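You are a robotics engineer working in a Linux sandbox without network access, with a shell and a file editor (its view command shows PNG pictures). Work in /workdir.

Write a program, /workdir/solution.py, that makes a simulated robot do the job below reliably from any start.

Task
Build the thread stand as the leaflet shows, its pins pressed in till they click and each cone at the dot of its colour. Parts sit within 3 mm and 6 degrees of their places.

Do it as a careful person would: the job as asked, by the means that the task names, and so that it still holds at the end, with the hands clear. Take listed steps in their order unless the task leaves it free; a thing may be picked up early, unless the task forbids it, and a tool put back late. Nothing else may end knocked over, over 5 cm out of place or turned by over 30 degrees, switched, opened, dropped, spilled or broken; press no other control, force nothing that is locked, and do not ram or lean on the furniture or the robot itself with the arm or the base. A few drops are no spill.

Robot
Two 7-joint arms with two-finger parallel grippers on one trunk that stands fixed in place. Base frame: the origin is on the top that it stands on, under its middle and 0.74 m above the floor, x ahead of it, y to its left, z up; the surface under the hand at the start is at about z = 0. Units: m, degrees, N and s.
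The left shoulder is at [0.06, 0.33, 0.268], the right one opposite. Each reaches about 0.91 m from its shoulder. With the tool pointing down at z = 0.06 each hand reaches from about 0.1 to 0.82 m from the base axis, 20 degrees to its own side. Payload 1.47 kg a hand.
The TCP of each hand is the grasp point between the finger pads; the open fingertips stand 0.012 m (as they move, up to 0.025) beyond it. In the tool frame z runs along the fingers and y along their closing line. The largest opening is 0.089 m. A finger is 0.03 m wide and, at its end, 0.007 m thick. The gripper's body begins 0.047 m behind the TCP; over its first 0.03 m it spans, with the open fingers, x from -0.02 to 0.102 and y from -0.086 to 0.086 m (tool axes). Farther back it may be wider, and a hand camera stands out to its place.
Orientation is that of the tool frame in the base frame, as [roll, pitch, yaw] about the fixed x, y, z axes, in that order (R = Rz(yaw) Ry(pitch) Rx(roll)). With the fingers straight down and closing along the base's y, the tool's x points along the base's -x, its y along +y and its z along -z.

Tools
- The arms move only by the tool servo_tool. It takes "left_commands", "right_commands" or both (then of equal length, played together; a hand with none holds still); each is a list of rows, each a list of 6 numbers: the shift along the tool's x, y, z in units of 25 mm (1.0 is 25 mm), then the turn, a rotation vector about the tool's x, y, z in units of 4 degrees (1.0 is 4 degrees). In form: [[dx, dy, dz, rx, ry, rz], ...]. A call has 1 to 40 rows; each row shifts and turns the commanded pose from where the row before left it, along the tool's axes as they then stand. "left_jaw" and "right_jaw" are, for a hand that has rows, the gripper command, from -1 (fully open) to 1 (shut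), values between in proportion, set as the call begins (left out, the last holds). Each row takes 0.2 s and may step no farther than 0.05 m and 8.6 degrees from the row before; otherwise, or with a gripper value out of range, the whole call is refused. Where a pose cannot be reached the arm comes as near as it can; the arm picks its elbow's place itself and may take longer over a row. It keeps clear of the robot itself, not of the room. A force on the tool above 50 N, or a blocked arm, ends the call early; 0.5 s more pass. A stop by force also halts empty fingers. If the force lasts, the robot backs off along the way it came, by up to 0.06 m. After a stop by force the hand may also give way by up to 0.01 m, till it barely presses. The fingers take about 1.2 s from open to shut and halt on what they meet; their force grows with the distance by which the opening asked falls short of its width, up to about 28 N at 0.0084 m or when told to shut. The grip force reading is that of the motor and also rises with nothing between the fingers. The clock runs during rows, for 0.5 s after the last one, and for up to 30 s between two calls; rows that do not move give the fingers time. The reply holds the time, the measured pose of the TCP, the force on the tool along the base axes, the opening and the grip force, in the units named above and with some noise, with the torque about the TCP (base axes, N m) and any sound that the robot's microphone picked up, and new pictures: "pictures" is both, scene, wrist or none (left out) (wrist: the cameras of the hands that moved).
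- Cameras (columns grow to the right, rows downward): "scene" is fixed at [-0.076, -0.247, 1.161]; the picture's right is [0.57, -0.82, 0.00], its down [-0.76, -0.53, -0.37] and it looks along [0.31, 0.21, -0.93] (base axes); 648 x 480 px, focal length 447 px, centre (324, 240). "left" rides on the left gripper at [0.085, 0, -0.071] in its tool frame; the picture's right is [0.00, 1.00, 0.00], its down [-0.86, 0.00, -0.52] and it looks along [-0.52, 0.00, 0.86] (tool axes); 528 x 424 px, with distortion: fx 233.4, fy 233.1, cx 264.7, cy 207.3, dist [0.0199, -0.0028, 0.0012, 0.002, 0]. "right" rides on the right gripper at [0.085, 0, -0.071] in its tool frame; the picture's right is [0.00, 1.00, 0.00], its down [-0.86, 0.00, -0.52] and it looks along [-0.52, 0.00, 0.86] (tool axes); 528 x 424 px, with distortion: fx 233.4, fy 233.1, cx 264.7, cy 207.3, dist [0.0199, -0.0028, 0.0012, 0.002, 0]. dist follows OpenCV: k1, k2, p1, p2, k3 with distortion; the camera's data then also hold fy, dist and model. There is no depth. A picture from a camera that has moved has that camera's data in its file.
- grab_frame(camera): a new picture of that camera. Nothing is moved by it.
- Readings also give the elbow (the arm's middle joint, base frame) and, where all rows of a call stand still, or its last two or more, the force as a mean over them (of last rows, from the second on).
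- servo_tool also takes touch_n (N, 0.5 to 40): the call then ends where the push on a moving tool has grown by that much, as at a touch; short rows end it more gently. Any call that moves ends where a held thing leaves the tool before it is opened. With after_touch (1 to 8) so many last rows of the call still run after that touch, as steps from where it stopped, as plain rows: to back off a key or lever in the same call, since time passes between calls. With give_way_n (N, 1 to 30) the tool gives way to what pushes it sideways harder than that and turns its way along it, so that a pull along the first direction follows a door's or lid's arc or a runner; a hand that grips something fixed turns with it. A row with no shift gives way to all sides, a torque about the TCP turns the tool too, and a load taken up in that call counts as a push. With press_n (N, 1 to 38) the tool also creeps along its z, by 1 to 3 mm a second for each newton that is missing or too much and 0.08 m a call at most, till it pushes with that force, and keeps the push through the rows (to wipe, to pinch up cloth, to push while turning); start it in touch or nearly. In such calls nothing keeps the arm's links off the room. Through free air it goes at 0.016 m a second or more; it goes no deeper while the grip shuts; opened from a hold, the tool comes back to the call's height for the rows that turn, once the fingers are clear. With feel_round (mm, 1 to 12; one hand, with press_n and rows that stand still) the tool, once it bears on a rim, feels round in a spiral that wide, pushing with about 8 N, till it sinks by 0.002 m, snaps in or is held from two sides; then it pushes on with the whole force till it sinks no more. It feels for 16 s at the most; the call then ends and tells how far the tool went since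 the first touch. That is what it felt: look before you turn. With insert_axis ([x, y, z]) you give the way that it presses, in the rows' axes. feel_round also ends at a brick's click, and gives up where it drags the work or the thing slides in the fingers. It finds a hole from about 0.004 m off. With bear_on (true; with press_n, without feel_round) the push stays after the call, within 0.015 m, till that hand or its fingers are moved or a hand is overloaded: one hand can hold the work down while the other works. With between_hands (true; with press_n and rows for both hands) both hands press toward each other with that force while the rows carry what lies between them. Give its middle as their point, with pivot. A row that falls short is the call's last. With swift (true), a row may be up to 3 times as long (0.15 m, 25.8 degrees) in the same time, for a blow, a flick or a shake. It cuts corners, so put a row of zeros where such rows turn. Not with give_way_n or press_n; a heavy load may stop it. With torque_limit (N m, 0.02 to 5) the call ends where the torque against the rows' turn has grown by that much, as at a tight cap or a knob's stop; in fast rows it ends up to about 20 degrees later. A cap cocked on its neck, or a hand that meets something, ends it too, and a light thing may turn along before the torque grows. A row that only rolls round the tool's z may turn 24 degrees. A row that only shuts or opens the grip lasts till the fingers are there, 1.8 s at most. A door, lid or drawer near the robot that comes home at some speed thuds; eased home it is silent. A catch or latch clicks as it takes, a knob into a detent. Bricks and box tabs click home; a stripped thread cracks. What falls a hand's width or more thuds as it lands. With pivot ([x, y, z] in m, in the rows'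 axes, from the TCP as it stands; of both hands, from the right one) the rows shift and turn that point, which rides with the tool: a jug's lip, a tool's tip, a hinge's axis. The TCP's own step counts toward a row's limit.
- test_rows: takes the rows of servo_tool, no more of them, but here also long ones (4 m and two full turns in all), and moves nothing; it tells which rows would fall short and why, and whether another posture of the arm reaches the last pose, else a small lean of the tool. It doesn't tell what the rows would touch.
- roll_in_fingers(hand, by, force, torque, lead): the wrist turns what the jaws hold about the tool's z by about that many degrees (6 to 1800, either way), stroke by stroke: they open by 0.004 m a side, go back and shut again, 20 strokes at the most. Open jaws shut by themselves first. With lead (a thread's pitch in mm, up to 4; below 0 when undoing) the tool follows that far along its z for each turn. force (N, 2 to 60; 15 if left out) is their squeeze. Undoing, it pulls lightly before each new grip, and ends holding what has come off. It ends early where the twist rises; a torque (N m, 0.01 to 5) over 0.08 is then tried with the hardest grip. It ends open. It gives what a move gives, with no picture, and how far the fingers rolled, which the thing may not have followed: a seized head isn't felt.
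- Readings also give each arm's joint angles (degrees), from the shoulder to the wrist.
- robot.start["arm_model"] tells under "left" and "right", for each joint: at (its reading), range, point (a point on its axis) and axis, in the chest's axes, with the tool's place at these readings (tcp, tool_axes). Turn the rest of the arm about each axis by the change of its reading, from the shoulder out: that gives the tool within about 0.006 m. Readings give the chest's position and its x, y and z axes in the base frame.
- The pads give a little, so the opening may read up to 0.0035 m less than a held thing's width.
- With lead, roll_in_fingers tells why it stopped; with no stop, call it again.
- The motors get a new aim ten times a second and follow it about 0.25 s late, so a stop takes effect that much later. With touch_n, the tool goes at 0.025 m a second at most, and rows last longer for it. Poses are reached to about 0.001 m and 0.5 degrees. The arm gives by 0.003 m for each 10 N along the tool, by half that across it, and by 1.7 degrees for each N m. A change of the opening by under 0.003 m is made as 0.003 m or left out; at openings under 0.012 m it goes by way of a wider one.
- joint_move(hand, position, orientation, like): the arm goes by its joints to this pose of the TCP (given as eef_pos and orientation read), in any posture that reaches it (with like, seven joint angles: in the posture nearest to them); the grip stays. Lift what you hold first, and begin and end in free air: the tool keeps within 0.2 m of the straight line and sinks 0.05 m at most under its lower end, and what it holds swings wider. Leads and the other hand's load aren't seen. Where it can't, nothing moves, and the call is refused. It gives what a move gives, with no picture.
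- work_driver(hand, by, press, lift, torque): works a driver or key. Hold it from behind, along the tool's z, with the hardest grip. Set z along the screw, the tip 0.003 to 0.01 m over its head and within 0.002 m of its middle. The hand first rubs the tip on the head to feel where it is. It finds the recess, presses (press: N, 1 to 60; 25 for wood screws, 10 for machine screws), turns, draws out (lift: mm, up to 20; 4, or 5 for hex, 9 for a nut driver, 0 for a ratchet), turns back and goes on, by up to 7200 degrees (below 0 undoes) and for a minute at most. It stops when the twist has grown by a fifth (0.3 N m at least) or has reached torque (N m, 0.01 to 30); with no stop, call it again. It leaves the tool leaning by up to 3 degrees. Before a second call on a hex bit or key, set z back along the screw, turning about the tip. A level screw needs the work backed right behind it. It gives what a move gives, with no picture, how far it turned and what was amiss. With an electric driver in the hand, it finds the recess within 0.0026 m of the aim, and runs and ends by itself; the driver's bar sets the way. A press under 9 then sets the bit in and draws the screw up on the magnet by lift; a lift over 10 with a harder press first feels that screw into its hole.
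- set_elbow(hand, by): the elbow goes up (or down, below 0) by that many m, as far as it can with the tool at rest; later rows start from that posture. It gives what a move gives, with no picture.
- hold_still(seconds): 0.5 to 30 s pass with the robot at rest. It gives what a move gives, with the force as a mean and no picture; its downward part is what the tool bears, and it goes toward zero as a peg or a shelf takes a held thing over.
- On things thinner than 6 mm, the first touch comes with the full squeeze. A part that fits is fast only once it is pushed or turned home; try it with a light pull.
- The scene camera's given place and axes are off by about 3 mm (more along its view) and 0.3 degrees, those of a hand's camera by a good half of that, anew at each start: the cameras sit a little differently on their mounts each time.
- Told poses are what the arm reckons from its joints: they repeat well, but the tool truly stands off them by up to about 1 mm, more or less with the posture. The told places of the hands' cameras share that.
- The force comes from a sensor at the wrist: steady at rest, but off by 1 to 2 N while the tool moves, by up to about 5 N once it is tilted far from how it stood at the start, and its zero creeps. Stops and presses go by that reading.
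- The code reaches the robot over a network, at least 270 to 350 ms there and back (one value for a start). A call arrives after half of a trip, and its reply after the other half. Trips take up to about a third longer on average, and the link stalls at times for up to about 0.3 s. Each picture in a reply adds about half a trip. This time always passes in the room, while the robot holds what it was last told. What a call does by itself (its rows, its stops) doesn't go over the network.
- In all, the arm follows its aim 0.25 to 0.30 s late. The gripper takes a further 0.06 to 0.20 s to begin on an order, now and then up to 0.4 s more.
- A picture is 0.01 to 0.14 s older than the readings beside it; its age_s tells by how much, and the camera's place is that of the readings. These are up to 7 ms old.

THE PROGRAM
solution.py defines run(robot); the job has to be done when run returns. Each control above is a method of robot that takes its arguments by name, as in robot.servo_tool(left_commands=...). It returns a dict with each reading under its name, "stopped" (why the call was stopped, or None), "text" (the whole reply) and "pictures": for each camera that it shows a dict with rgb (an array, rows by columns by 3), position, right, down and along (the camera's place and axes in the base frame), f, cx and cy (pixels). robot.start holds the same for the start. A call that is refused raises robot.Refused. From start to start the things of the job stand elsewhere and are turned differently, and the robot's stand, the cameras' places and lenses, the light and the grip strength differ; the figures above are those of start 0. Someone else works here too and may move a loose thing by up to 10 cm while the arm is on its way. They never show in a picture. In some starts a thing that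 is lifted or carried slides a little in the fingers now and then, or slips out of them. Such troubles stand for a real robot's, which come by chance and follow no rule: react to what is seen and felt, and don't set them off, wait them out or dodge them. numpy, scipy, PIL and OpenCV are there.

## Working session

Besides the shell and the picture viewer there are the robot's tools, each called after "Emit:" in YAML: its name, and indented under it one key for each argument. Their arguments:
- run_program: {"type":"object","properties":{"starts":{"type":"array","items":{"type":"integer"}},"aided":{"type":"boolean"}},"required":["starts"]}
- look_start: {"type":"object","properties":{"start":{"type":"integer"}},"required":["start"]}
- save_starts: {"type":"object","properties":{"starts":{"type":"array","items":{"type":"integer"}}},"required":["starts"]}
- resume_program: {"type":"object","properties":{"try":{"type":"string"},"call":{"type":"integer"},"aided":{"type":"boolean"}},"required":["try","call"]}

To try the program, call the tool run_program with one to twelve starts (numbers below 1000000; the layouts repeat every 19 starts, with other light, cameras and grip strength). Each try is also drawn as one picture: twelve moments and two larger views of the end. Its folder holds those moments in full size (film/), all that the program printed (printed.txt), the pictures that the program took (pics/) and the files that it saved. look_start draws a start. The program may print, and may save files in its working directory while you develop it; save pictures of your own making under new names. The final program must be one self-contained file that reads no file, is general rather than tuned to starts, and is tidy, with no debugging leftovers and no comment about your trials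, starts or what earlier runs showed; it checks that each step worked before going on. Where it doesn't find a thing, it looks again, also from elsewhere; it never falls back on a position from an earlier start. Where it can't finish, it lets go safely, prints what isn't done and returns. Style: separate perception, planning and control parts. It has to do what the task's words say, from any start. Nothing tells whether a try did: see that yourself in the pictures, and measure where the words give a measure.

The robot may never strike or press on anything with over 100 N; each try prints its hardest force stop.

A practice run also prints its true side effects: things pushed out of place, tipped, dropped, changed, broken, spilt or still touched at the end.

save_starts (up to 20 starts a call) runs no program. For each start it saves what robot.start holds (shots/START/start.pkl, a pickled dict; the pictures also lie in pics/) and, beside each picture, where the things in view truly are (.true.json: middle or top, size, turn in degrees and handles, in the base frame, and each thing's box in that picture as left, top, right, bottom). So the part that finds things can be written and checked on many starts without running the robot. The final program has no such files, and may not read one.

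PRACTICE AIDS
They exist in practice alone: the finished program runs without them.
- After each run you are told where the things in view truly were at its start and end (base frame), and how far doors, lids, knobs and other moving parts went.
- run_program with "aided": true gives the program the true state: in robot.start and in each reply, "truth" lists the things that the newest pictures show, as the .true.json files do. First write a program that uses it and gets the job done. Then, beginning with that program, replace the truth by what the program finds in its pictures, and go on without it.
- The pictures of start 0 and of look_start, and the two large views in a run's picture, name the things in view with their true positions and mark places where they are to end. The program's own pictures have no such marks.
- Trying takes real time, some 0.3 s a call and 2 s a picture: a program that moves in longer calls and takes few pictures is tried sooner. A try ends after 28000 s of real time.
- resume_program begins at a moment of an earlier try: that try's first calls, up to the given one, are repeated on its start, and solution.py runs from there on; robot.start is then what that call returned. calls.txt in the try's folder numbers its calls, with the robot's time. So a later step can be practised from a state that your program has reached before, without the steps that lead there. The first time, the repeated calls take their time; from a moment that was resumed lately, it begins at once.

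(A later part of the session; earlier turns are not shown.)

Emit:
run_program:
  starts: [136,137,138,139,140,141,142,143,144,145,146,147]

```text
start 136: the program ran to its end; ended at 989 s after 465 calls; force stops 0; side effects: none; picture: runs/023_start136/film.png
truly, at the start (base frame, m): thread stand base middle [0.276, -0.054, 0.024], turned -19.0 degrees; felt pad middle [0.195, 0.27, 0.013], turned -90.0 degrees; cone holder middle [0.377, 0.407, 0.02], turned 1.0 degrees; felt pad middle [0.195, 0.16, 0.013], turned -90.0 degrees; cone holder middle [0.37, 0.248, 0.029], turned -90.0 degrees; green overlocking cone middle [0.295, -0.474, 0.064], turned 6.0 degrees; felt pad middle [0.283, 0.27, 0.013], turned -90.0 degrees; cone holder middle [0.37, 0.181, 0.029], turned -90.0 degrees; red overlocking cone middle [0.215, -0.365, 0.064], turned -90.0 degrees; felt pad middle [0.283, 0.16, 0.013], turned -90.0 degrees; cone holder middle [0.37, 0.114, 0.029], turned -90.0 degrees; yellow overlocking cone middle [0.31, -0.374, 0.064], turned 3.0 degrees; guide mast middle [0.44, -0.435, 0.109], turned -90.0 degrees; thread guide middle [0.315, -0.556, 0.023], turned 0.0 degrees; spool pin middle [0.45, 0.315, 0.057], turned -90.0 degrees; spool pin middle [0.45, 0.248, 0.057], turned -90.0 degrees
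truly, at the end (base frame, m): thread stand base middle [0.276, -0.054, 0.024], turned -19.0 degrees; felt pad middle [0.407, -0.091, 0.021], turned 153.0 degrees; blue overlocking cone middle [0.15, -0.007, 0.08], turned -165.0 degrees; felt pad middle [0.151, -0.006, 0.021], turned -135.0 degrees; green overlocking cone middle [0.227, -0.033, 0.08], turned 88.0 degrees; felt pad middle [0.33, -0.066, 0.021], turned -107.0 degrees; red overlocking cone middle [0.329, -0.066, 0.08], turned -48.0 degrees; felt pad middle [0.226, -0.031, 0.021], turned -127.0 degrees; yellow overlocking cone middle [0.406, -0.092, 0.08], turned 5.0 degrees; guide mast middle [0.278, -0.049, 0.117], turned -19.0 degrees; thread guide middle [0.278, -0.049, 0.214], turned 161.0 degrees; thread stand leaflet middle [0.59, 0.275, 0.133], turned -90.0 degrees; cone board middle [0.315, -0.455, 0.02], turned -90.0 degrees; pin board middle [0.314, 0.215, 0.019], turned -90.0 degrees
felt pad 4: the left hand does not reach where it should
The thread stand is built. cpu 56

start 137: the program ran to its end; ended at 1002 s after 461 calls; force stops 0; side effects: none; picture: runs/023_start137/film.png
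truly, at the start (base frame, m): thread stand base middle [0.283, 0.1, 0.024], turned -27.0 degrees; felt pad middle [0.245, 0.52, 0.013], turned -90.0 degrees; cone holder middle [0.491, 0.648, 0.02], turned 57.0 degrees; blue overlocking cone middle [0.116, -0.177, 0.055], turned 108.0 degrees; felt pad middle [0.245, 0.41, 0.013], turned -90.0 degrees; cone holder middle [0.42, 0.498, 0.029], turned -90.0 degrees; green overlocking cone middle [0.375, -0.215, 0.064], turned -90.0 degrees; felt pad middle [0.333, 0.52, 0.013], turned -90.0 degrees; cone holder middle [0.42, 0.431, 0.029], turned -90.0 degrees; red overlocking cone middle [0.234, -0.11, 0.064], turned 77.0 degrees; felt pad middle [0.333, 0.41, 0.013], turned -90.0 degrees; cone holder middle [0.42, 0.364, 0.029], turned -90.0 degrees; yellow overlocking cone middle [0.3, -0.193, 0.064], turned 94.0 degrees; guide mast middle [0.49, -0.185, 0.109], turned -90.0 degrees; thread guide middle [0.365, -0.306, 0.023], turned 0.0 degrees; spool pin middle [0.5, 0.565, 0.057], turned -90.0 degrees
truly, at the end (base frame, m): thread stand base middle [0.283, 0.1, 0.024], turned -27.0 degrees; felt pad middle [0.405, 0.044, 0.021], turned -138.0 degrees; blue overlocking cone middle [0.167, 0.166, 0.08], turned -119.0 degrees; felt pad middle [0.165, 0.167, 0.021], turned -157.0 degrees; green overlocking cone middle [0.238, 0.13, 0.08], turned -57.0 degrees; felt pad middle [0.334, 0.081, 0.021], turned -178.0 degrees; red overlocking cone middle [0.336, 0.079, 0.08], turned 70.0 degrees; felt pad middle [0.236, 0.131, 0.021], turned -135.0 degrees; yellow overlocking cone middle [0.405, 0.043, 0.08], turned 106.0 degrees; guide mast middle [0.285, 0.105, 0.117], turned 153.0 degrees; thread guide middle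 [0.285, 0.105, 0.214], turned -27.0 degrees; pin board middle [0.365, 0.465, 0.019], turned -90.0 degrees
spool pin 3: the pin has missed its hole
The thread stand is built. cpu 67

start 138: the program ran to its end; ended at 1035 s after 469 calls; force stops 0; side effects: none; picture: runs/023_start138/film.png
truly, at the start (base frame, m): thread stand base middle [0.273, -0.044, 0.024], turned 15.0 degrees; felt pad middle [0.245, 0.32, 0.013], turned -90.0 degrees; cone holder middle [0.42, 0.365, 0.029], turned -90.0 degrees; blue overlocking cone middle [0.266, -0.428, 0.064], turned 119.0 degrees; felt pad middle [0.245, 0.21, 0.013], turned -90.0 degrees; cone holder middle [0.451, 0.505, 0.02], turned 170.0 degrees; green overlocking cone middle [0.356, -0.443, 0.064], turned -107.0 degrees; felt pad middle [0.333, 0.32, 0.013], turned -90.0 degrees; cone holder middle [0.42, 0.231, 0.029], turned -90.0 degrees; red overlocking cone middle [0.228, -0.186, 0.022], turned 0.0 degrees; felt pad middle [0.333, 0.21, 0.013], turned -90.0 degrees; cone holder middle [0.42, 0.164, 0.029], turned -90.0 degrees; yellow overlocking cone middle [0.386, -0.301, 0.064], turned -9.0 degrees; guide mast middle [0.49, -0.385, 0.109], turned -90.0 degrees; thread guide middle [0.365, -0.506, 0.023], turned 0.0 degrees; spool pin middle [0.5, 0.365, 0.057], turned -90.0 degrees
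truly, at the end (base frame, m): thread stand base middle [0.273, -0.044, 0.024], turned 15.0 degrees; felt pad middle [0.401, -0.004, 0.021], turned -175.0 degrees; blue overlocking cone middle [0.141, -0.073, 0.08], turned 174.0 degrees; felt pad middle [0.14, -0.072, 0.021], turned -156.0 degrees; green overlocking cone middle [0.218, -0.052, 0.08], turned -36.0 degrees; felt pad middle [0.325, -0.025, 0.021], turned -135.0 degrees; red overlocking cone middle [0.324, -0.024, 0.08], turned -17.0 degrees; felt pad middle [0.219, -0.052, 0.021], turned -133.0 degrees; yellow overlocking cone middle [0.403, -0.003, 0.08], turned 7.0 degrees; guide mast middle [0.272, -0.038, 0.117], turned 14.0 degrees; thread guide middle [0.272, -0.038, 0.214], turned 15.0 degrees; thread stand leaflet middle [0.64, 0.325, 0.133], turned -90.0 degrees; cone board middle [0.365, -0.405, 0.02], turned -90.0 degrees; pin board middle [0.365, 0.265, 0.019], turned -90.0 degrees
spool pin 2: the left hand did not get where it should (stopped in row 2 (left hand): the force on the tool ch
The thread stand is built. cpu 57

start 139: the program ran to its end; ended at 1259 s after 549 calls; force stops 0; side effects: none; picture: runs/023_start139/film.png
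truly, at the start (base frame, m): thread stand base middle [0.278, -0.123, 0.024], turned 79.0 degrees; felt pad middle [0.245, 0.27, 0.013], turned -90.0 degrees; cone holder middle [0.42, 0.315, 0.029], turned -90.0 degrees; blue overlocking cone middle [0.104, -0.479, 0.055], turned 7.0 degrees; felt pad middle [0.245, 0.16, 0.013], turned -90.0 degrees; cone holder middle [0.42, 0.248, 0.029], turned -90.0 degrees; green overlocking cone middle [0.308, -0.47, 0.064], turned 109.0 degrees; felt pad middle [0.333, 0.27, 0.013], turned -90.0 degrees; cone holder middle [0.428, 0.399, 0.02], turned 160.0 degrees; red overlocking cone middle [0.265, -0.365, 0.064], turned -90.0 degrees; felt pad middle [0.333, 0.16, 0.013], turned -90.0 degrees; cone holder middle [0.42, 0.114, 0.029], turned -90.0 degrees; yellow overlocking cone middle [0.396, -0.414, 0.064], turned -13.0 degrees; guide mast middle [0.49, -0.435, 0.109], turned -90.0 degrees; thread guide middle [0.365, -0.556, 0.023], turned 0.0 degrees; spool pin middle [0.5, 0.315, 0.057], turned -90.0 degrees
truly, at the end (base frame, m): thread stand base middle [0.278, -0.123, 0.024], turned 79.0 degrees; blue overlocking cone middle [0.248, -0.254, 0.08], turned 106.0 degrees; felt pad middle [0.246, -0.254, 0.021], turned -115.0 degrees; green overlocking cone middle [0.261, -0.176, 0.08], turned 170.0 degrees; red overlocking cone middle [0.282, -0.068, 0.08], turned -31.0 degrees; felt pad middle [0.261, -0.176, 0.021], turned -148.0 degrees; yellow overlocking cone middle [0.297, 0.011, 0.08], turned 26.0 degrees; thread guide middle [0.272, -0.122, 0.214], turned 79.0 degrees; thread stand leaflet middle [0.653, 0.29, 0.133], turned -91.0 degrees; pin board middle [0.363, 0.215, 0.019], turned -90.0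 degrees; cone board middle [0.365, -0.456, 0.02], turned -90.0 degrees
spool pin 4: it has slid too far in the fingers
guide: the guide has slipped out of the right hand
guide: the left arm finds no way
The thread stand is built. cpu 90

start 140: the program ran to its end; ended at 1066 s after 486 calls; force stops 0; side effects: none; picture: runs/023_start140/film.png
truly, at the start (base frame, m): thread stand base middle [0.246, 0.03, 0.024], turned -157.0 degrees; felt pad middle [0.245, 0.37, 0.013], turned -90.0 degrees; cone holder middle [0.497, 0.489, 0.02], turned 92.0 degrees; blue overlocking cone middle [0.226, -0.355, 0.064], turned -154.0 degrees; felt pad middle [0.245, 0.26, 0.013], turned -90.0 degrees; cone holder middle [0.42, 0.348, 0.029], turned -90.0 degrees; felt pad middle [0.333, 0.37, 0.013], turned -90.0 degrees; cone holder middle [0.42, 0.281, 0.029], turned -90.0 degrees; red overlocking cone middle [0.265, -0.265, 0.064], turned -90.0 degrees; felt pad middle [0.333, 0.26, 0.013], turned -90.0 degrees; cone holder middle [0.42, 0.214, 0.029], turned -90.0 degrees; yellow overlocking cone middle [0.354, -0.267, 0.064], turned 132.0 degrees; guide mast middle [0.49, -0.335, 0.109], turned -90.0 degrees; thread guide middle [0.365, -0.456, 0.023], turned 0.0 degrees; spool pin middle [0.5, 0.415, 0.057], turned -90.0 degrees; spool pin middle [0.5, 0.348, 0.057], turned -90.0 degrees
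truly, at the end (base frame, m): thread stand base middle [0.246, 0.03, 0.024], turned -157.0 degrees; felt pad middle [0.198, 0.002, 0.021], turned -150.0 degrees; blue overlocking cone middle [0.372, 0.077, 0.08], turned -112.0 degrees; felt pad middle [0.3, 0.046, 0.021], turned -86.0 degrees; green overlocking cone middle [0.3, 0.046, 0.08], turned -47.0 degrees; felt pad middle [0.123, -0.028, 0.021], turned 174.0 degrees; red overlocking cone middle [0.2, 0.003, 0.08], turned -47.0 degrees; felt pad middle [0.372, 0.077, 0.021], turned -127.0 degrees; yellow overlocking cone middle [0.125, -0.029, 0.08], turned -165.0 degrees; guide mast middle [0.248, 0.024, 0.117], turned 23.0 degrees; thread guide middle [0.249, 0.025, 0.214], turned 23.0 degrees; thread stand leaflet middle [0.64, 0.375, 0.133], turned -90.0 degrees; cone board middle [0.365, -0.355, 0.02], turned -90.0 degrees; pin board middle [0.365, 0.315, 0.019], turned -90.0 degrees
felt pad 1: the felt pad is not between the fingers
The thread stand is built. cpu 71

start 141: the program ran to its end; ended at 998 s after 462 calls; force stops 0; side effects: none; picture: runs/023_start141/film.png
truly, at the start (base frame, m): thread stand base middle [0.294, 0.09, 0.024], turned 160.0 degrees; felt pad middle [0.245, 0.52, 0.013], turned -90.0 degrees; cone holder middle [0.438, 0.634, 0.02], turned -2.0 degrees; blue overlocking cone middle [0.086, -0.166, 0.055], turned 67.0 degrees; felt pad middle [0.245, 0.41, 0.013], turned -90.0 degrees; cone holder middle [0.42, 0.498, 0.029], turned -90.0 degrees; green overlocking cone middle [0.293, -0.244, 0.064], turned -3.0 degrees; felt pad middle [0.333, 0.52, 0.013], turned -90.0 degrees; cone holder middle [0.42, 0.431, 0.029], turned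 -90.0 degrees; red overlocking cone middle [0.265, -0.115, 0.064], turned -90.0 degrees; felt pad middle [0.333, 0.41, 0.013], turned -90.0 degrees; cone holder middle [0.42, 0.364, 0.029], turned -90.0 degrees; yellow overlocking cone middle [0.374, -0.168, 0.064], turned -165.0 degrees; guide mast middle [0.49, -0.185, 0.109], turned -90.0 degrees; thread guide middle [0.365, -0.306, 0.023], turned 0.0 degrees; spool pin middle [0.5, 0.565, 0.057], turned -90.0 degrees
truly, at the end (base frame, m): thread stand base middle [0.294, 0.09, 0.024], turned 160.0 degrees; felt pad middle [0.24, 0.103, 0.021], turned 170.0 degrees; blue overlocking cone middle [0.42, 0.037, 0.08], turned -13.0 degrees; felt pad middle [0.344, 0.065, 0.021], turned -174.0 degrees; green overlocking cone middle [0.344, 0.066, 0.08], turned 38.0 degrees; felt pad middle [0.165, 0.129, 0.021], turned -151.0 degrees; red overlocking cone middle [0.24, 0.103, 0.08], turned -50.0 degrees; felt pad middle [0.42, 0.038, 0.021], turned -142.0 degrees; yellow overlocking cone middle [0.164, 0.129, 0.08], turned -125.0 degrees; guide mast middle [0.292, 0.083, 0.117], turned -19.0 degrees; thread guide middle [0.293, 0.084, 0.214], turned -19.0 degrees; pin board middle [0.365, 0.465, 0.019], turned -90.0 degrees
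cone holder 3: the cone holder is not between the fingers
The thread stand is built. cpu 65

start 142: the program ran to its end; ended at 1006 s after 468 calls; force stops 0; side effects: none; picture: runs/023_start142/film.png
truly, at the start (base frame, m): thread stand base middle [0.304, 0.101, 0.024], turned 150.0 degrees; felt pad middle [0.245, 0.52, 0.013], turned -90.0 degrees; cone holder middle [0.455, 0.663, 0.02], turned 150.0 degrees; blue overlocking cone middle [0.109, -0.162, 0.055], turned -82.0 degrees; felt pad middle [0.245, 0.41, 0.013], turned -90.0 degrees; cone holder middle [0.42, 0.498, 0.029], turned -90.0 degrees; green overlocking cone middle [0.348, -0.218, 0.064], turned 98.0 degrees; felt pad middle [0.333, 0.52, 0.013], turned -90.0 degrees; cone holder middle [0.42, 0.431, 0.029], turned -90.0 degrees; red overlocking cone middle [0.265, -0.115, 0.064], turned -90.0 degrees; felt pad middle [0.333, 0.41, 0.013], turned -90.0 degrees; cone holder middle [0.42, 0.364, 0.029], turned -90.0 degrees; yellow overlocking cone middle [0.375, -0.115, 0.064], turned -90.0 degrees; guide mast middle [0.49, -0.185, 0.109], turned -90.0 degrees; thread guide middle [0.318, -0.334, 0.022], turned 156.0 degrees; spool pin middle [0.5, 0.565, 0.057], turned -90.0 degrees
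truly, at the end (base frame, m): thread stand base middle [0.304, 0.101, 0.024], turned 150.0 degrees; felt pad middle [0.253, 0.122, 0.021], turned -156.0 degrees; blue overlocking cone middle [0.417, 0.029, 0.08], turned -131.0 degrees; felt pad middle [0.349, 0.069, 0.021], turned -116.0 degrees; green overlocking cone middle [0.348, 0.068, 0.08], turned 108.0 degrees; felt pad middle [0.183, 0.162, 0.021], turned 134.0 degrees; red overlocking cone middle [0.254, 0.122, 0.08], turned -79.0 degrees; felt pad middle [0.418, 0.029, 0.021], turned -118.0 degrees; yellow overlocking cone middle [0.185, 0.163, 0.08], turned -19.0 degrees; guide mast middle [0.301, 0.095, 0.117], turned 150.0 degrees; thread guide middle [0.301, 0.095, 0.214], turned 151.0 degrees; pin board middle [0.363, 0.465, 0.019], turned -90.0 degrees
The thread stand is built. cpu 60

start 143: the program ran to its end; ended at 1156 s after 542 calls; force stops 0; side effects: none; picture: runs/023_start143/film.png
truly, at the start (base frame, m): thread stand base middle [0.254, -0.017, 0.024], turned -150.0 degrees; felt pad middle [0.195, 0.37, 0.013], turned -90.0 degrees; cone holder middle [0.442, 0.54, 0.02], turned 70.0 degrees; blue overlocking cone middle [0.201, -0.393, 0.064], turned 175.0 degrees; felt pad middle [0.195, 0.26, 0.013], turned -90.0 degrees; cone holder middle [0.37, 0.348, 0.029], turned -90.0 degrees; green overlocking cone middle [0.288, -0.382, 0.064], turned 29.0 degrees; felt pad middle [0.283, 0.37, 0.013], turned -90.0 degrees; cone holder middle [0.367, 0.497, 0.02], turned 133.0 degrees; felt pad middle [0.283, 0.26, 0.013], turned -90.0 degrees; cone holder middle [0.37, 0.214, 0.029], turned -90.0 degrees; yellow overlocking cone middle [0.331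, -0.28, 0.064], turned -41.0 degrees; guide mast middle [0.436, -0.339, 0.109], turned -91.0 degrees; thread guide middle [0.309, -0.458, 0.023], turned -1.0 degrees; spool pin middle [0.45, 0.415, 0.057], turned -90.0 degrees; spool pin middle [0.45, 0.348, 0.057], turned -90.0 degrees
truly, at the end (base frame, m): thread stand base middle [0.254, -0.017, 0.024], turned -150.0 degrees; felt pad middle [0.208, -0.049, 0.021], turned -167.0 degrees; blue overlocking cone middle [0.374, 0.046, 0.08], turned -135.0 degrees; felt pad middle [0.304, 0.005, 0.021], turned -73.0 degrees; green overlocking cone middle [0.305, 0.005, 0.08], turned 119.0 degrees; felt pad middle [0.14, -0.089, 0.021], turned -100.0 degrees; red overlocking cone middle [0.209, -0.047, 0.08], turned -97.0 degrees; felt pad middle [0.374, 0.045, 0.021], turned -119.0 degrees; yellow overlocking cone middle [0.14, -0.088, 0.08], turned 9.0 degrees; guide mast middle [0.256, -0.022, 0.117], turned 30.0 degrees; thread guide middle [0.257, -0.022, 0.214], turned 30.0 degrees; thread stand leaflet middle [0.59, 0.375, 0.133], turned -90.0 degrees; pin board middle [0.316, 0.314, 0.019], turned -90.0 degrees; cone board middle [0.311, -0.357, 0.02], turned -91.0 degrees
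felt pad 2: the felt pad has slipped out of the left hand
felt pad 4: the felt pad is not between the fingers
felt pad 4: the fingers did not close on the felt pad
The thread stand is built. cpu 63

start 144: the program ran to its end; ended at 984 s after 451 calls; force stops 0; side effects: none; picture: runs/023_start144/film.png
truly, at the start (base frame, m): thread stand base middle [0.25, -0.121, 0.024], turned -98.0 degrees; felt pad middle [0.245, 0.27, 0.013], turned -90.0 degrees; cone holder middle [0.449, 0.408, 0.02], turned 10.0 degrees; blue overlocking cone middle [0.245, -0.482, 0.064], turned 124.0 degrees; felt pad middle [0.245, 0.16, 0.013], turned -90.0 degrees; cone holder middle [0.42, 0.248, 0.029], turned -90.0 degrees; green overlocking cone middle [0.339, -0.487, 0.064], turned -164.0 degrees; felt pad middle [0.333, 0.27, 0.013], turned -90.0 degrees; cone holder middle [0.42, 0.181, 0.029], turned -90.0 degrees; red overlocking cone middle [0.265, -0.365, 0.064], turned -90.0 degrees; felt pad middle [0.333, 0.16, 0.013], turned -90.0 degrees; cone holder middle [0.42, 0.114, 0.029], turned -90.0 degrees; yellow overlocking cone middle [0.412, -0.355, 0.064], turned 25.0 degrees; guide mast middle [0.49, -0.435, 0.109], turned -90.0 degrees; thread guide middle [0.275, -0.576, 0.022], turned -171.0 degrees; spool pin middle [0.5, 0.315, 0.057], turned -90.0 degrees
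truly, at the end (base frame, m): thread stand base middle [0.249, -0.121, 0.024], turned -98.0 degrees; felt pad middle [0.247, -0.177, 0.021], turned -153.0 degrees; blue overlocking cone middle [0.273, 0.011, 0.08], turned -133.0 degrees; felt pad middle [0.274, 0.012, 0.021], turned -130.0 degrees; green overlocking cone middle [0.263, -0.069, 0.08], turned -81.0 degrees; felt pad middle [0.237, -0.256, 0.021], turned -166.0 degrees; red overlocking cone middle [0.247, -0.178, 0.08], turned -69.0 degrees; felt pad middle [0.263, -0.067, 0.021], turned -127.0 degrees; yellow overlocking cone middle [0.236, -0.256, 0.08], turned 68.0 degrees; guide mast middle [0.255, -0.122, 0.117], turned -97.0 degrees; thread guide middle [0.255, -0.122, 0.214], turned 82.0 degrees; thread stand leaflet middle [0.64, 0.275, 0.133], turned -90.0 degrees; pin board middle [0.366, 0.215, 0.019], turned -90.0 degrees; cone board middle [0.365, -0.455, 0.02], turned -90.0 degrees
felt pad 3: the felt pad is not between the fingers
The thread stand is built. cpu 58

start 145: the program ran to its end; ended at 990 s after 469 calls; force stops 0; side effects: none; picture: runs/023_start145/film.png
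truly, at the start (base frame, m): thread stand base middle [0.274, -0.051, 0.024], turned -164.0 degrees; felt pad middle [0.195, 0.37, 0.013], turned -90.0 degrees; cone holder middle [0.392, 0.494, 0.02], turned -148.0 degrees; blue overlocking cone middle [0.17, -0.332, 0.064], turned 0.0 degrees; felt pad middle [0.195, 0.26, 0.013], turned -90.0 degrees; cone holder middle [0.37, 0.348, 0.029], turned -90.0 degrees; green overlocking cone middle [0.288, -0.365, 0.064], turned 8.0 degrees; felt pad middle [0.283, 0.37, 0.013], turned -90.0 degrees; cone holder middle [0.37, 0.281, 0.029], turned -90.0 degrees; red overlocking cone middle [0.214, -0.261, 0.064], turned -89.0 degrees; felt pad middle [0.283, 0.26, 0.013], turned -90.0 degrees; cone holder middle [0.37, 0.214, 0.029], turned -90.0 degrees; yellow overlocking cone middle [0.355, -0.259, 0.064], turned -151.0 degrees; guide mast middle [0.441, -0.327, 0.109], turned -89.0 degrees; thread guide middle [0.318, -0.45, 0.023], turned 1.0 degrees; spool pin middle [0.45, 0.415, 0.057], turned -90.0 degrees
truly, at the end (base frame, m): thread stand base middle [0.274, -0.05, 0.024], turned -164.0 degrees; felt pad middle [0.222, -0.072, 0.021], turned -113.0 degrees; blue overlocking cone middle [0.404, -0.017, 0.08], turned -84.0 degrees; felt pad middle [0.327, -0.041, 0.021], turned -92.0 degrees; green overlocking cone middle [0.327, -0.04, 0.08], turned 43.0 degrees; felt pad middle [0.146, -0.093, 0.021], turned 149.0 degrees; red overlocking cone middle [0.223, -0.071, 0.08], turned -32.0 degrees; felt pad middle [0.405, -0.018, 0.021], turned -156.0 degrees; yellow overlocking cone middle [0.145, -0.093, 0.08], turned -95.0 degrees; guide mast middle [0.276, -0.056, 0.117], turned 16.0 degrees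; thread guide middle [0.276, -0.056, 0.214], turned 16.0 degrees; spool pin middle [0.146, -0.094, 0.066], turned -175.0 degrees; thread stand leaflet middle [0.595, 0.388, 0.133], turned -91.0 degrees; pin board middle [0.315, 0.315, 0.019], turned -90.0 degrees; cone board middle [0.316, -0.349, 0.02], turned -89.0 degrees
The thread stand is built. cpu 67

start 146: the program ran to its end; ended at 997 s after 502 calls; force stops 0; side effects: none; picture: runs/023_start146/film.png
truly, at the start (base frame, m): thread stand base middle [0.31, -0.17, 0.024], turned -90.0 degrees; felt pad middle [0.245, 0.22, 0.013], turned -90.0 degrees; cone holder middle [0.421, 0.351, 0.02], turned -51.0 degrees; blue overlocking cone middle [0.099, -0.497, 0.055], turned -132.0 degrees; felt pad middle [0.245, 0.11, 0.013], turned -90.0 degrees; cone holder middle [0.42, 0.198, 0.029], turned -90.0 degrees; green overlocking cone middle [0.325, -0.52, 0.064], turned 3.0 degrees; felt pad middle [0.333, 0.22, 0.013], turned -90.0 degrees; cone holder middle [0.42, 0.131, 0.029], turned -90.0 degrees; red overlocking cone middle [0.227, -0.401, 0.064], turned -68.0 degrees; felt pad middle [0.333, 0.11, 0.013], turned -90.0 degrees; cone holder middle [0.42, 0.064, 0.029], turned -90.0 degrees; yellow overlocking cone middle [0.349, -0.416, 0.064], turned -148.0 degrees; guide mast middle [0.49, -0.485, 0.109], turned -90.0 degrees; thread guide middle [0.365, -0.606, 0.023], turned 0.0 degrees; spool pin middle [0.5, 0.265, 0.057], turned -90.0 degrees
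truly, at the end (base frame, m): thread stand base middle [0.31, -0.17, 0.024], turned -90.0 degrees; felt pad middle [0.316, -0.306, 0.021], turned 38.0 degrees; blue overlocking cone middle [0.317, -0.035, 0.08], turned -42.0 degrees; felt pad middle [0.316, -0.116, 0.021], turned -140.0 degrees; green overlocking cone middle [0.316, -0.115, 0.08], turned 53.0 degrees; felt pad middle [0.316, -0.226, 0.021], turned -136.0 degrees; red overlocking cone middle [0.316, -0.225, 0.08], turned -19.0 degrees; felt pad middle [0.316, -0.035, 0.021], turned -126.0 degrees; yellow overlocking cone middle [0.316, -0.304, 0.08], turned -138.0 degrees; guide mast middle [0.316, -0.17, 0.117], turned 91.0 degrees; thread guide middle [0.316, -0.17, 0.214], turned 90.0 degrees; thread stand leaflet middle [0.64, 0.225, 0.133], turned -90.0 degrees; pin board middle [0.365, 0.164, 0.019], turned -90.0 degrees
The thread stand is built. cpu 70

start 147: the program ran to its end; ended at 1098 s after 520 calls; force stops 0; side effects: none; picture: runs/023_start147/film.png
truly, at the start (base frame, m): thread stand base middle [0.252, -0.008, 0.024], turned 133.0 degrees; felt pad middle [0.245, 0.37, 0.013], turned -90.0 degrees; cone holder middle [0.484, 0.499, 0.02], turned 126.0 degrees; blue overlocking cone middle [0.237, -0.389, 0.064], turned 17.0 degrees; felt pad middle [0.245, 0.26, 0.013], turned -90.0 degrees; cone holder middle [0.42, 0.348, 0.029], turned -90.0 degrees; green overlocking cone middle [0.335, -0.375, 0.064], turned 46.0 degrees; felt pad middle [0.333, 0.37, 0.013], turned -90.0 degrees; cone holder middle [0.42, 0.281, 0.029], turned -90.0 degrees; red overlocking cone middle [0.252, -0.259, 0.064], turned -87.0 degrees; felt pad middle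 [0.333, 0.26, 0.013], turned -90.0 degrees; cone holder middle [0.42, 0.214, 0.029], turned -90.0 degrees; yellow overlocking cone middle [0.346, -0.277, 0.064], turned 74.0 degrees; guide mast middle [0.481, -0.315, 0.109], turned -87.0 degrees; thread guide middle [0.266, -0.468, 0.022], turned 12.0 degrees; spool pin middle [0.5, 0.415, 0.057], turned -90.0 degrees
truly, at the end (base frame, m): thread stand base middle [0.252, -0.008, 0.024], turned 133.0 degrees; felt pad middle [0.21, 0.029, 0.021], turned -116.0 degrees; blue overlocking cone middle [0.34, -0.11, 0.08], turned 111.0 degrees; felt pad middle [0.286, -0.051, 0.021], turned -121.0 degrees; green overlocking cone middle [0.286, -0.05, 0.08], turned 86.0 degrees; felt pad middle [0.155, 0.086, 0.021], turned -154.0 degrees; red overlocking cone middle [0.209, 0.028, 0.08], turned 121.0 degrees; felt pad middle [0.34, -0.111, 0.021], turned -96.0 degrees; yellow overlocking cone middle [0.156, 0.085, 0.08], turned 108.0 degrees; guide mast middle [0.248, -0.012, 0.117], turned -47.0 degrees; thread guide middle [0.248, -0.012, 0.214], turned 133.0 degrees; thread stand leaflet middle [0.643, 0.356, 0.133], turned -90.0 degrees; pin board middle [0.362, 0.315, 0.019], turned -90.0 degrees; cone board middle [0.357, -0.342, 0.02], turned -87.0 degrees
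spool pin 4: the left hand did not get where it should (stopped in row 2 (left hand): the force on the tool ch
cone 3: the cone has slipped out of the right hand
cone 3: the fingers met something on their way to the cone
The thread stand is built. cpu 71
```

```bash
cd /workdir; f(){ grep -m1 -B$3 -A$4 "$2" runs/023_start$1/trace.txt | grep -v sight_base | sed 's/^   \. //' | cut -c1-170; echo; }; f 136 "does not reach" 8 6; f 137 "missed its hole" 8 16; f 139 "slid too far" 7 22; f 139 "guide has slipped" 5 30; f 147 "cone has slipped" 3 16
```

```text
#218 begin left cost 3.0 q[-59.  57.  26. 138. 158. -84. -33.]
#223 refit_held felt pad d[-5.8  0.7  7.6] r[-0.1 -5.3 -0. ] foot[ 6.3 -0.2 -7.6] s0.62/98
#226 feel_to 5N left -0.1 z 0.1372 F[-0.1, 0.0, 0.2] w0.0497
#227 feel_to 5N left -0.8 z 0.0755 F[1.1, 0.1, 1.0] w0.0497
felt pad 4: the left hand does not reach where it should
felt pad 4: done
#237 begin left cost 1.5 q[-43. -14.   8.  39.   2.  52.  13.]
#238 sight cone holder/st [369.1 114.4  29.7] s0.82/51 d [-0.7 -0.5  0.6] up1.00
#239 sight cone holder/st [369.2 114.4  29.6] s0.72/102 d [ 0.1 -0.  -0.1] up1.00
#240 feel_to 5N left -0.1 z 0.0505 F[-0.4, -0.1, 0.3] w0.0512
#240 take cone holder/st [369.2 114.4  29.4] s0.53/50 d [-0.   0.  -0.2]

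#101 refit_held spool pin d[-0.1 -0.3  0.2] r[ 0.2  0.2 -0. ] foot[-0.3 -0.4 -0.2] s0.77/128
#104 feel_to 5N left 0.3 z 0.0796 F[-0.2, -0.4, 0.8] w0.0089
spool pin 3: the pin has missed its hole
#105 feel_to 20N left -0.3 z 0.1996 F[-0.4, -0.3, -0.2] w0.0089
#106 feel_to 20N left 0.2 z 0.1494 F[0.1, 0.6, 0.0] w0.0888
#107 begin left cost 0.3 q[-79. -24.  37.  42.  16.  62. 105.]
#108 feel_to 5N left 1.8 z 0.0711 F[0.0, -0.3, 0.5] w0.0089
#109 feel_to 20N left 0.3 z 0.1908 F[-0.3, -0.2, -0.2] w0.0089
#109 gauge hold [-0.2  0.2 42. ]
#112 begin left cost 0.3 q[-60. -18.  17.  41.   6.  58.  30.]
#118 post_watcher [-224.9   -0.2  129.8]
#124 refit_held spool pin d[-0.7  1.  -0.8] r[-0.5 -0.1  0. ] foot[-1.5  0.5  0.8] s0.73/107

#175 refit_held spool pin d[-0.2  1.2 52.6] r[  0.  178.4  -0.5] foot[-1.7 -1.8 98. ] s0.84/163
spool pin 4: it has slid too far in the fingers
#176 feel_to 20N left -0.3 z 0.2305 F[-0.5, 0.4, 0.1] w0.0088
#177 feel_to 20N left -0.4 z 0.1692 F[0.1, -0.8, -0.3] w0.0268
#181 begin left cost 0.9 q[  3. -48. -12.  26. -78.  82. -56.]
#184 begin right cost 1.2 q[ 12. -49.  -8.  28.  63.  77.  81.]
#186 refit_held spool pin d[ 3.4 -1.   2.7] r[ 0.7 -3.9  0. ] foot[ 0.9 -0.7 -5.6] s0.66/73
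#188 feel_to 5N left 0.6 z 0.3445 F[-0.7, 1.6, -0.4] w0.0268
#189 close_on right w0.0088 g28.1 lean 45 hold [ 0.  0. 75.] play 0.018
#191 hand_over left True
#194 begin right cost 0.8 q[ 18. -43.  56.  25. -10.  30.  71.]
#195 feel_to 5N left 14.3 z 0.1031 F[-0.7, 0.6, 0.5] w0.0088
#196 feel_to 20N left 1.2 z 0.2219 F[-0.6, 0.7, 0.1] w0.0088
#196 gauge hold [-0.   0.  77.3]
#197 begin right cost 0.7 q[-13. -32.  82.  52. -15.  64. 104.]
#201 post_watcher [113.4 195.4 129.1]
#207 refit_held spool pin d[-0.2  0.6 -1.2] r[-0.4 -3.6 -0.4] foot[-5.7  1.8  0.9] s0.88/112

#496 sight guide/st [ 364.1 -556.1   22.1] s0.89/55 d [-0.4  0.2 -0.1] up1.00
#497 sight guide/st [ 364.1 -556.3   22. ] s0.87/110 d [-0.  -0.2 -0. ] up1.00
#498 feel_to 5N left -0.3 z 0.0447 F[-0.2, 0.1, -0.2] w0.0432
#498 take guide/st [ 363.8 -556.5   21.8] s0.73/40 d [-0.3 -0.2 -0.3]
#499 close_on right w0.0247 g27.4 lean 0 hold [ 0.  0. 24.] play 0.018
guide: the guide has slipped out of the right hand
#503 feel_to 20N left -0.0 z 0.1682 F[-1.5, 0.2, -0.9] w0.0512
#507 spot guide/on [ 418.3 -420.7   21.6] s0.66/80
#508 begin right cost 4.5 q[-37. -17.  15.  36.   6.  53. 106.]
#509 sight guide/on [ 419.2 -421.4   22. ] s0.59/32 d [ 0.9 -0.7  0.5] up0.00
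#510 sight guide/on [ 419.7 -420.5   23.2] s0.50/64 d [0.5 0.9 1.2] up0.00
#511 feel_to 5N left -0.1 z 0.0374 F[-0.2, 0.1, -0.1] w0.0265
#511 take guide/on [ 419.7 -420.5   23.4] s0.61/22 d [-0.   0.1  0.2]
#512 close_on right w0.0099 g27.9 lean 90 hold [-45.   0.  22.] play 0.018
#514 begin right cost 0.7 q[ 48. -38.  10.  33.  10.  26.  86.]
guide: the left arm finds no way
#515 begin right cost 0.2 q[ 50. -32.  -1.  22.  23.  10.  63.]
#518 begin left cost 1.8 q[ -8. -10.  -3.  66. -41.  96.  27.]
#520 refit_held guide d[0.7 0.4 1. ] r[ 0.  -0.4  0.3] foot[ 0.7 -0.  -0.6] s0.80/60
#522 feel_to 5N left 1.3 z 0.2803 F[-0.7, -0.2, -0.8] w0.0432
#523 close_on left w0.0247 g27.7 lean 0 hold [ 0.  0. 24.] play 0.018
#525 hand_over right True
#528 begin left cost 0.6 q[-33.   5. -33.  79.   3.  75.  34.]
#533 post_watcher [-195.4  112.5  129.8]
#539 refit_held guide d[ 1.7  0.9 -1.7] r[ 0.1 -0.  -0.2] foot[-1.1 -1.5  1.7] s0.76/92
#539 sight_top [0. 0. 0.]
#542 feel_to 5N left 0.1 z 0.2446 F[-0.6, 0.5, -1.1] w0.0247
#543 feel_to 5N left 2.4 z 0.2369 F[-1.1, 0.4, 2.9] w0.0247

#381 feel_to 5N left -0.3 z 0.1028 F[-0.2, -0.4, 0.7] w0.0601
#381 take cone/st [ 251.5 -258.9   64. ] s0.72/82 d [-0.4  0.5 -0.1]
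#382 close_on right w0.0421 g27.0 lean 0 hold [ 0.  0. 82.] play 0.018
cone 3: the cone has slipped out of the right hand
#389 spot cone/st [ 345.7 -277.6   64. ] s0.83/175; cone/as [ 270.  -129.1   55. ] s0.00/0
#393 spot cone/st [ 345.7 -277.6   64. ] s0.83/175; cone/ly [ 278.  -131.6   22.6] s0.60/79
#397 begin left cost 5.9 q[-62.  23. -10.  84.  11.  69.  36.]
#398 sight cone/ly [ 277.1 -131.    24.2] s0.51/57 d [-0.9  0.6  1.7] up-0.09
#399 sight cone/ly [ 277.5 -131.5   28.4] s0.42/111 d [ 0.4 -0.5  4.2] up-0.04
#400 feel_to 5N left -0.0 z 0.0409 F[-0.1, 0.0, -0.4] w0.0698
#400 take cone/ly [ 277.3 -130.1   28.5] s0.36/52 d [-0.2  1.4  0.1]
#401 close_on left w0.053 g27.8 lean 105 hold [ 0.  0. 35.] play 0.018
#404 begin left cost 0.9 q[-40. -24.   8.  34. -63.  45. -80.]
#405 begin right cost 1.0 q[-43. -42.  29.  44.  68. 104. 160.]
#407 refit_held cone d[0.2 0.3 0.8] r[ 0.1 -1.   0.4] foot[ 0.5 -0.9 -1.2] s0.35/131
#409 feel_to 5N left 28.7 z 0.3239 F[-0.9, -1.3, 1.9] w0.0608
cone 3: the fingers met something on their way to the cone
#412 begin left cost 0.4 q[-33. -46.   6.  32. -49.  59. -98.]
#413 begin right cost 1.2 q[  51.  -50.  -19.   45.   30.   64. -153.]
#415 refit_held cone d[-4.4 -0.1 -1. ] r[  0.1 -12.2   0.7] foot[ 0.4 -7.  -1.2] s0.43/132
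```

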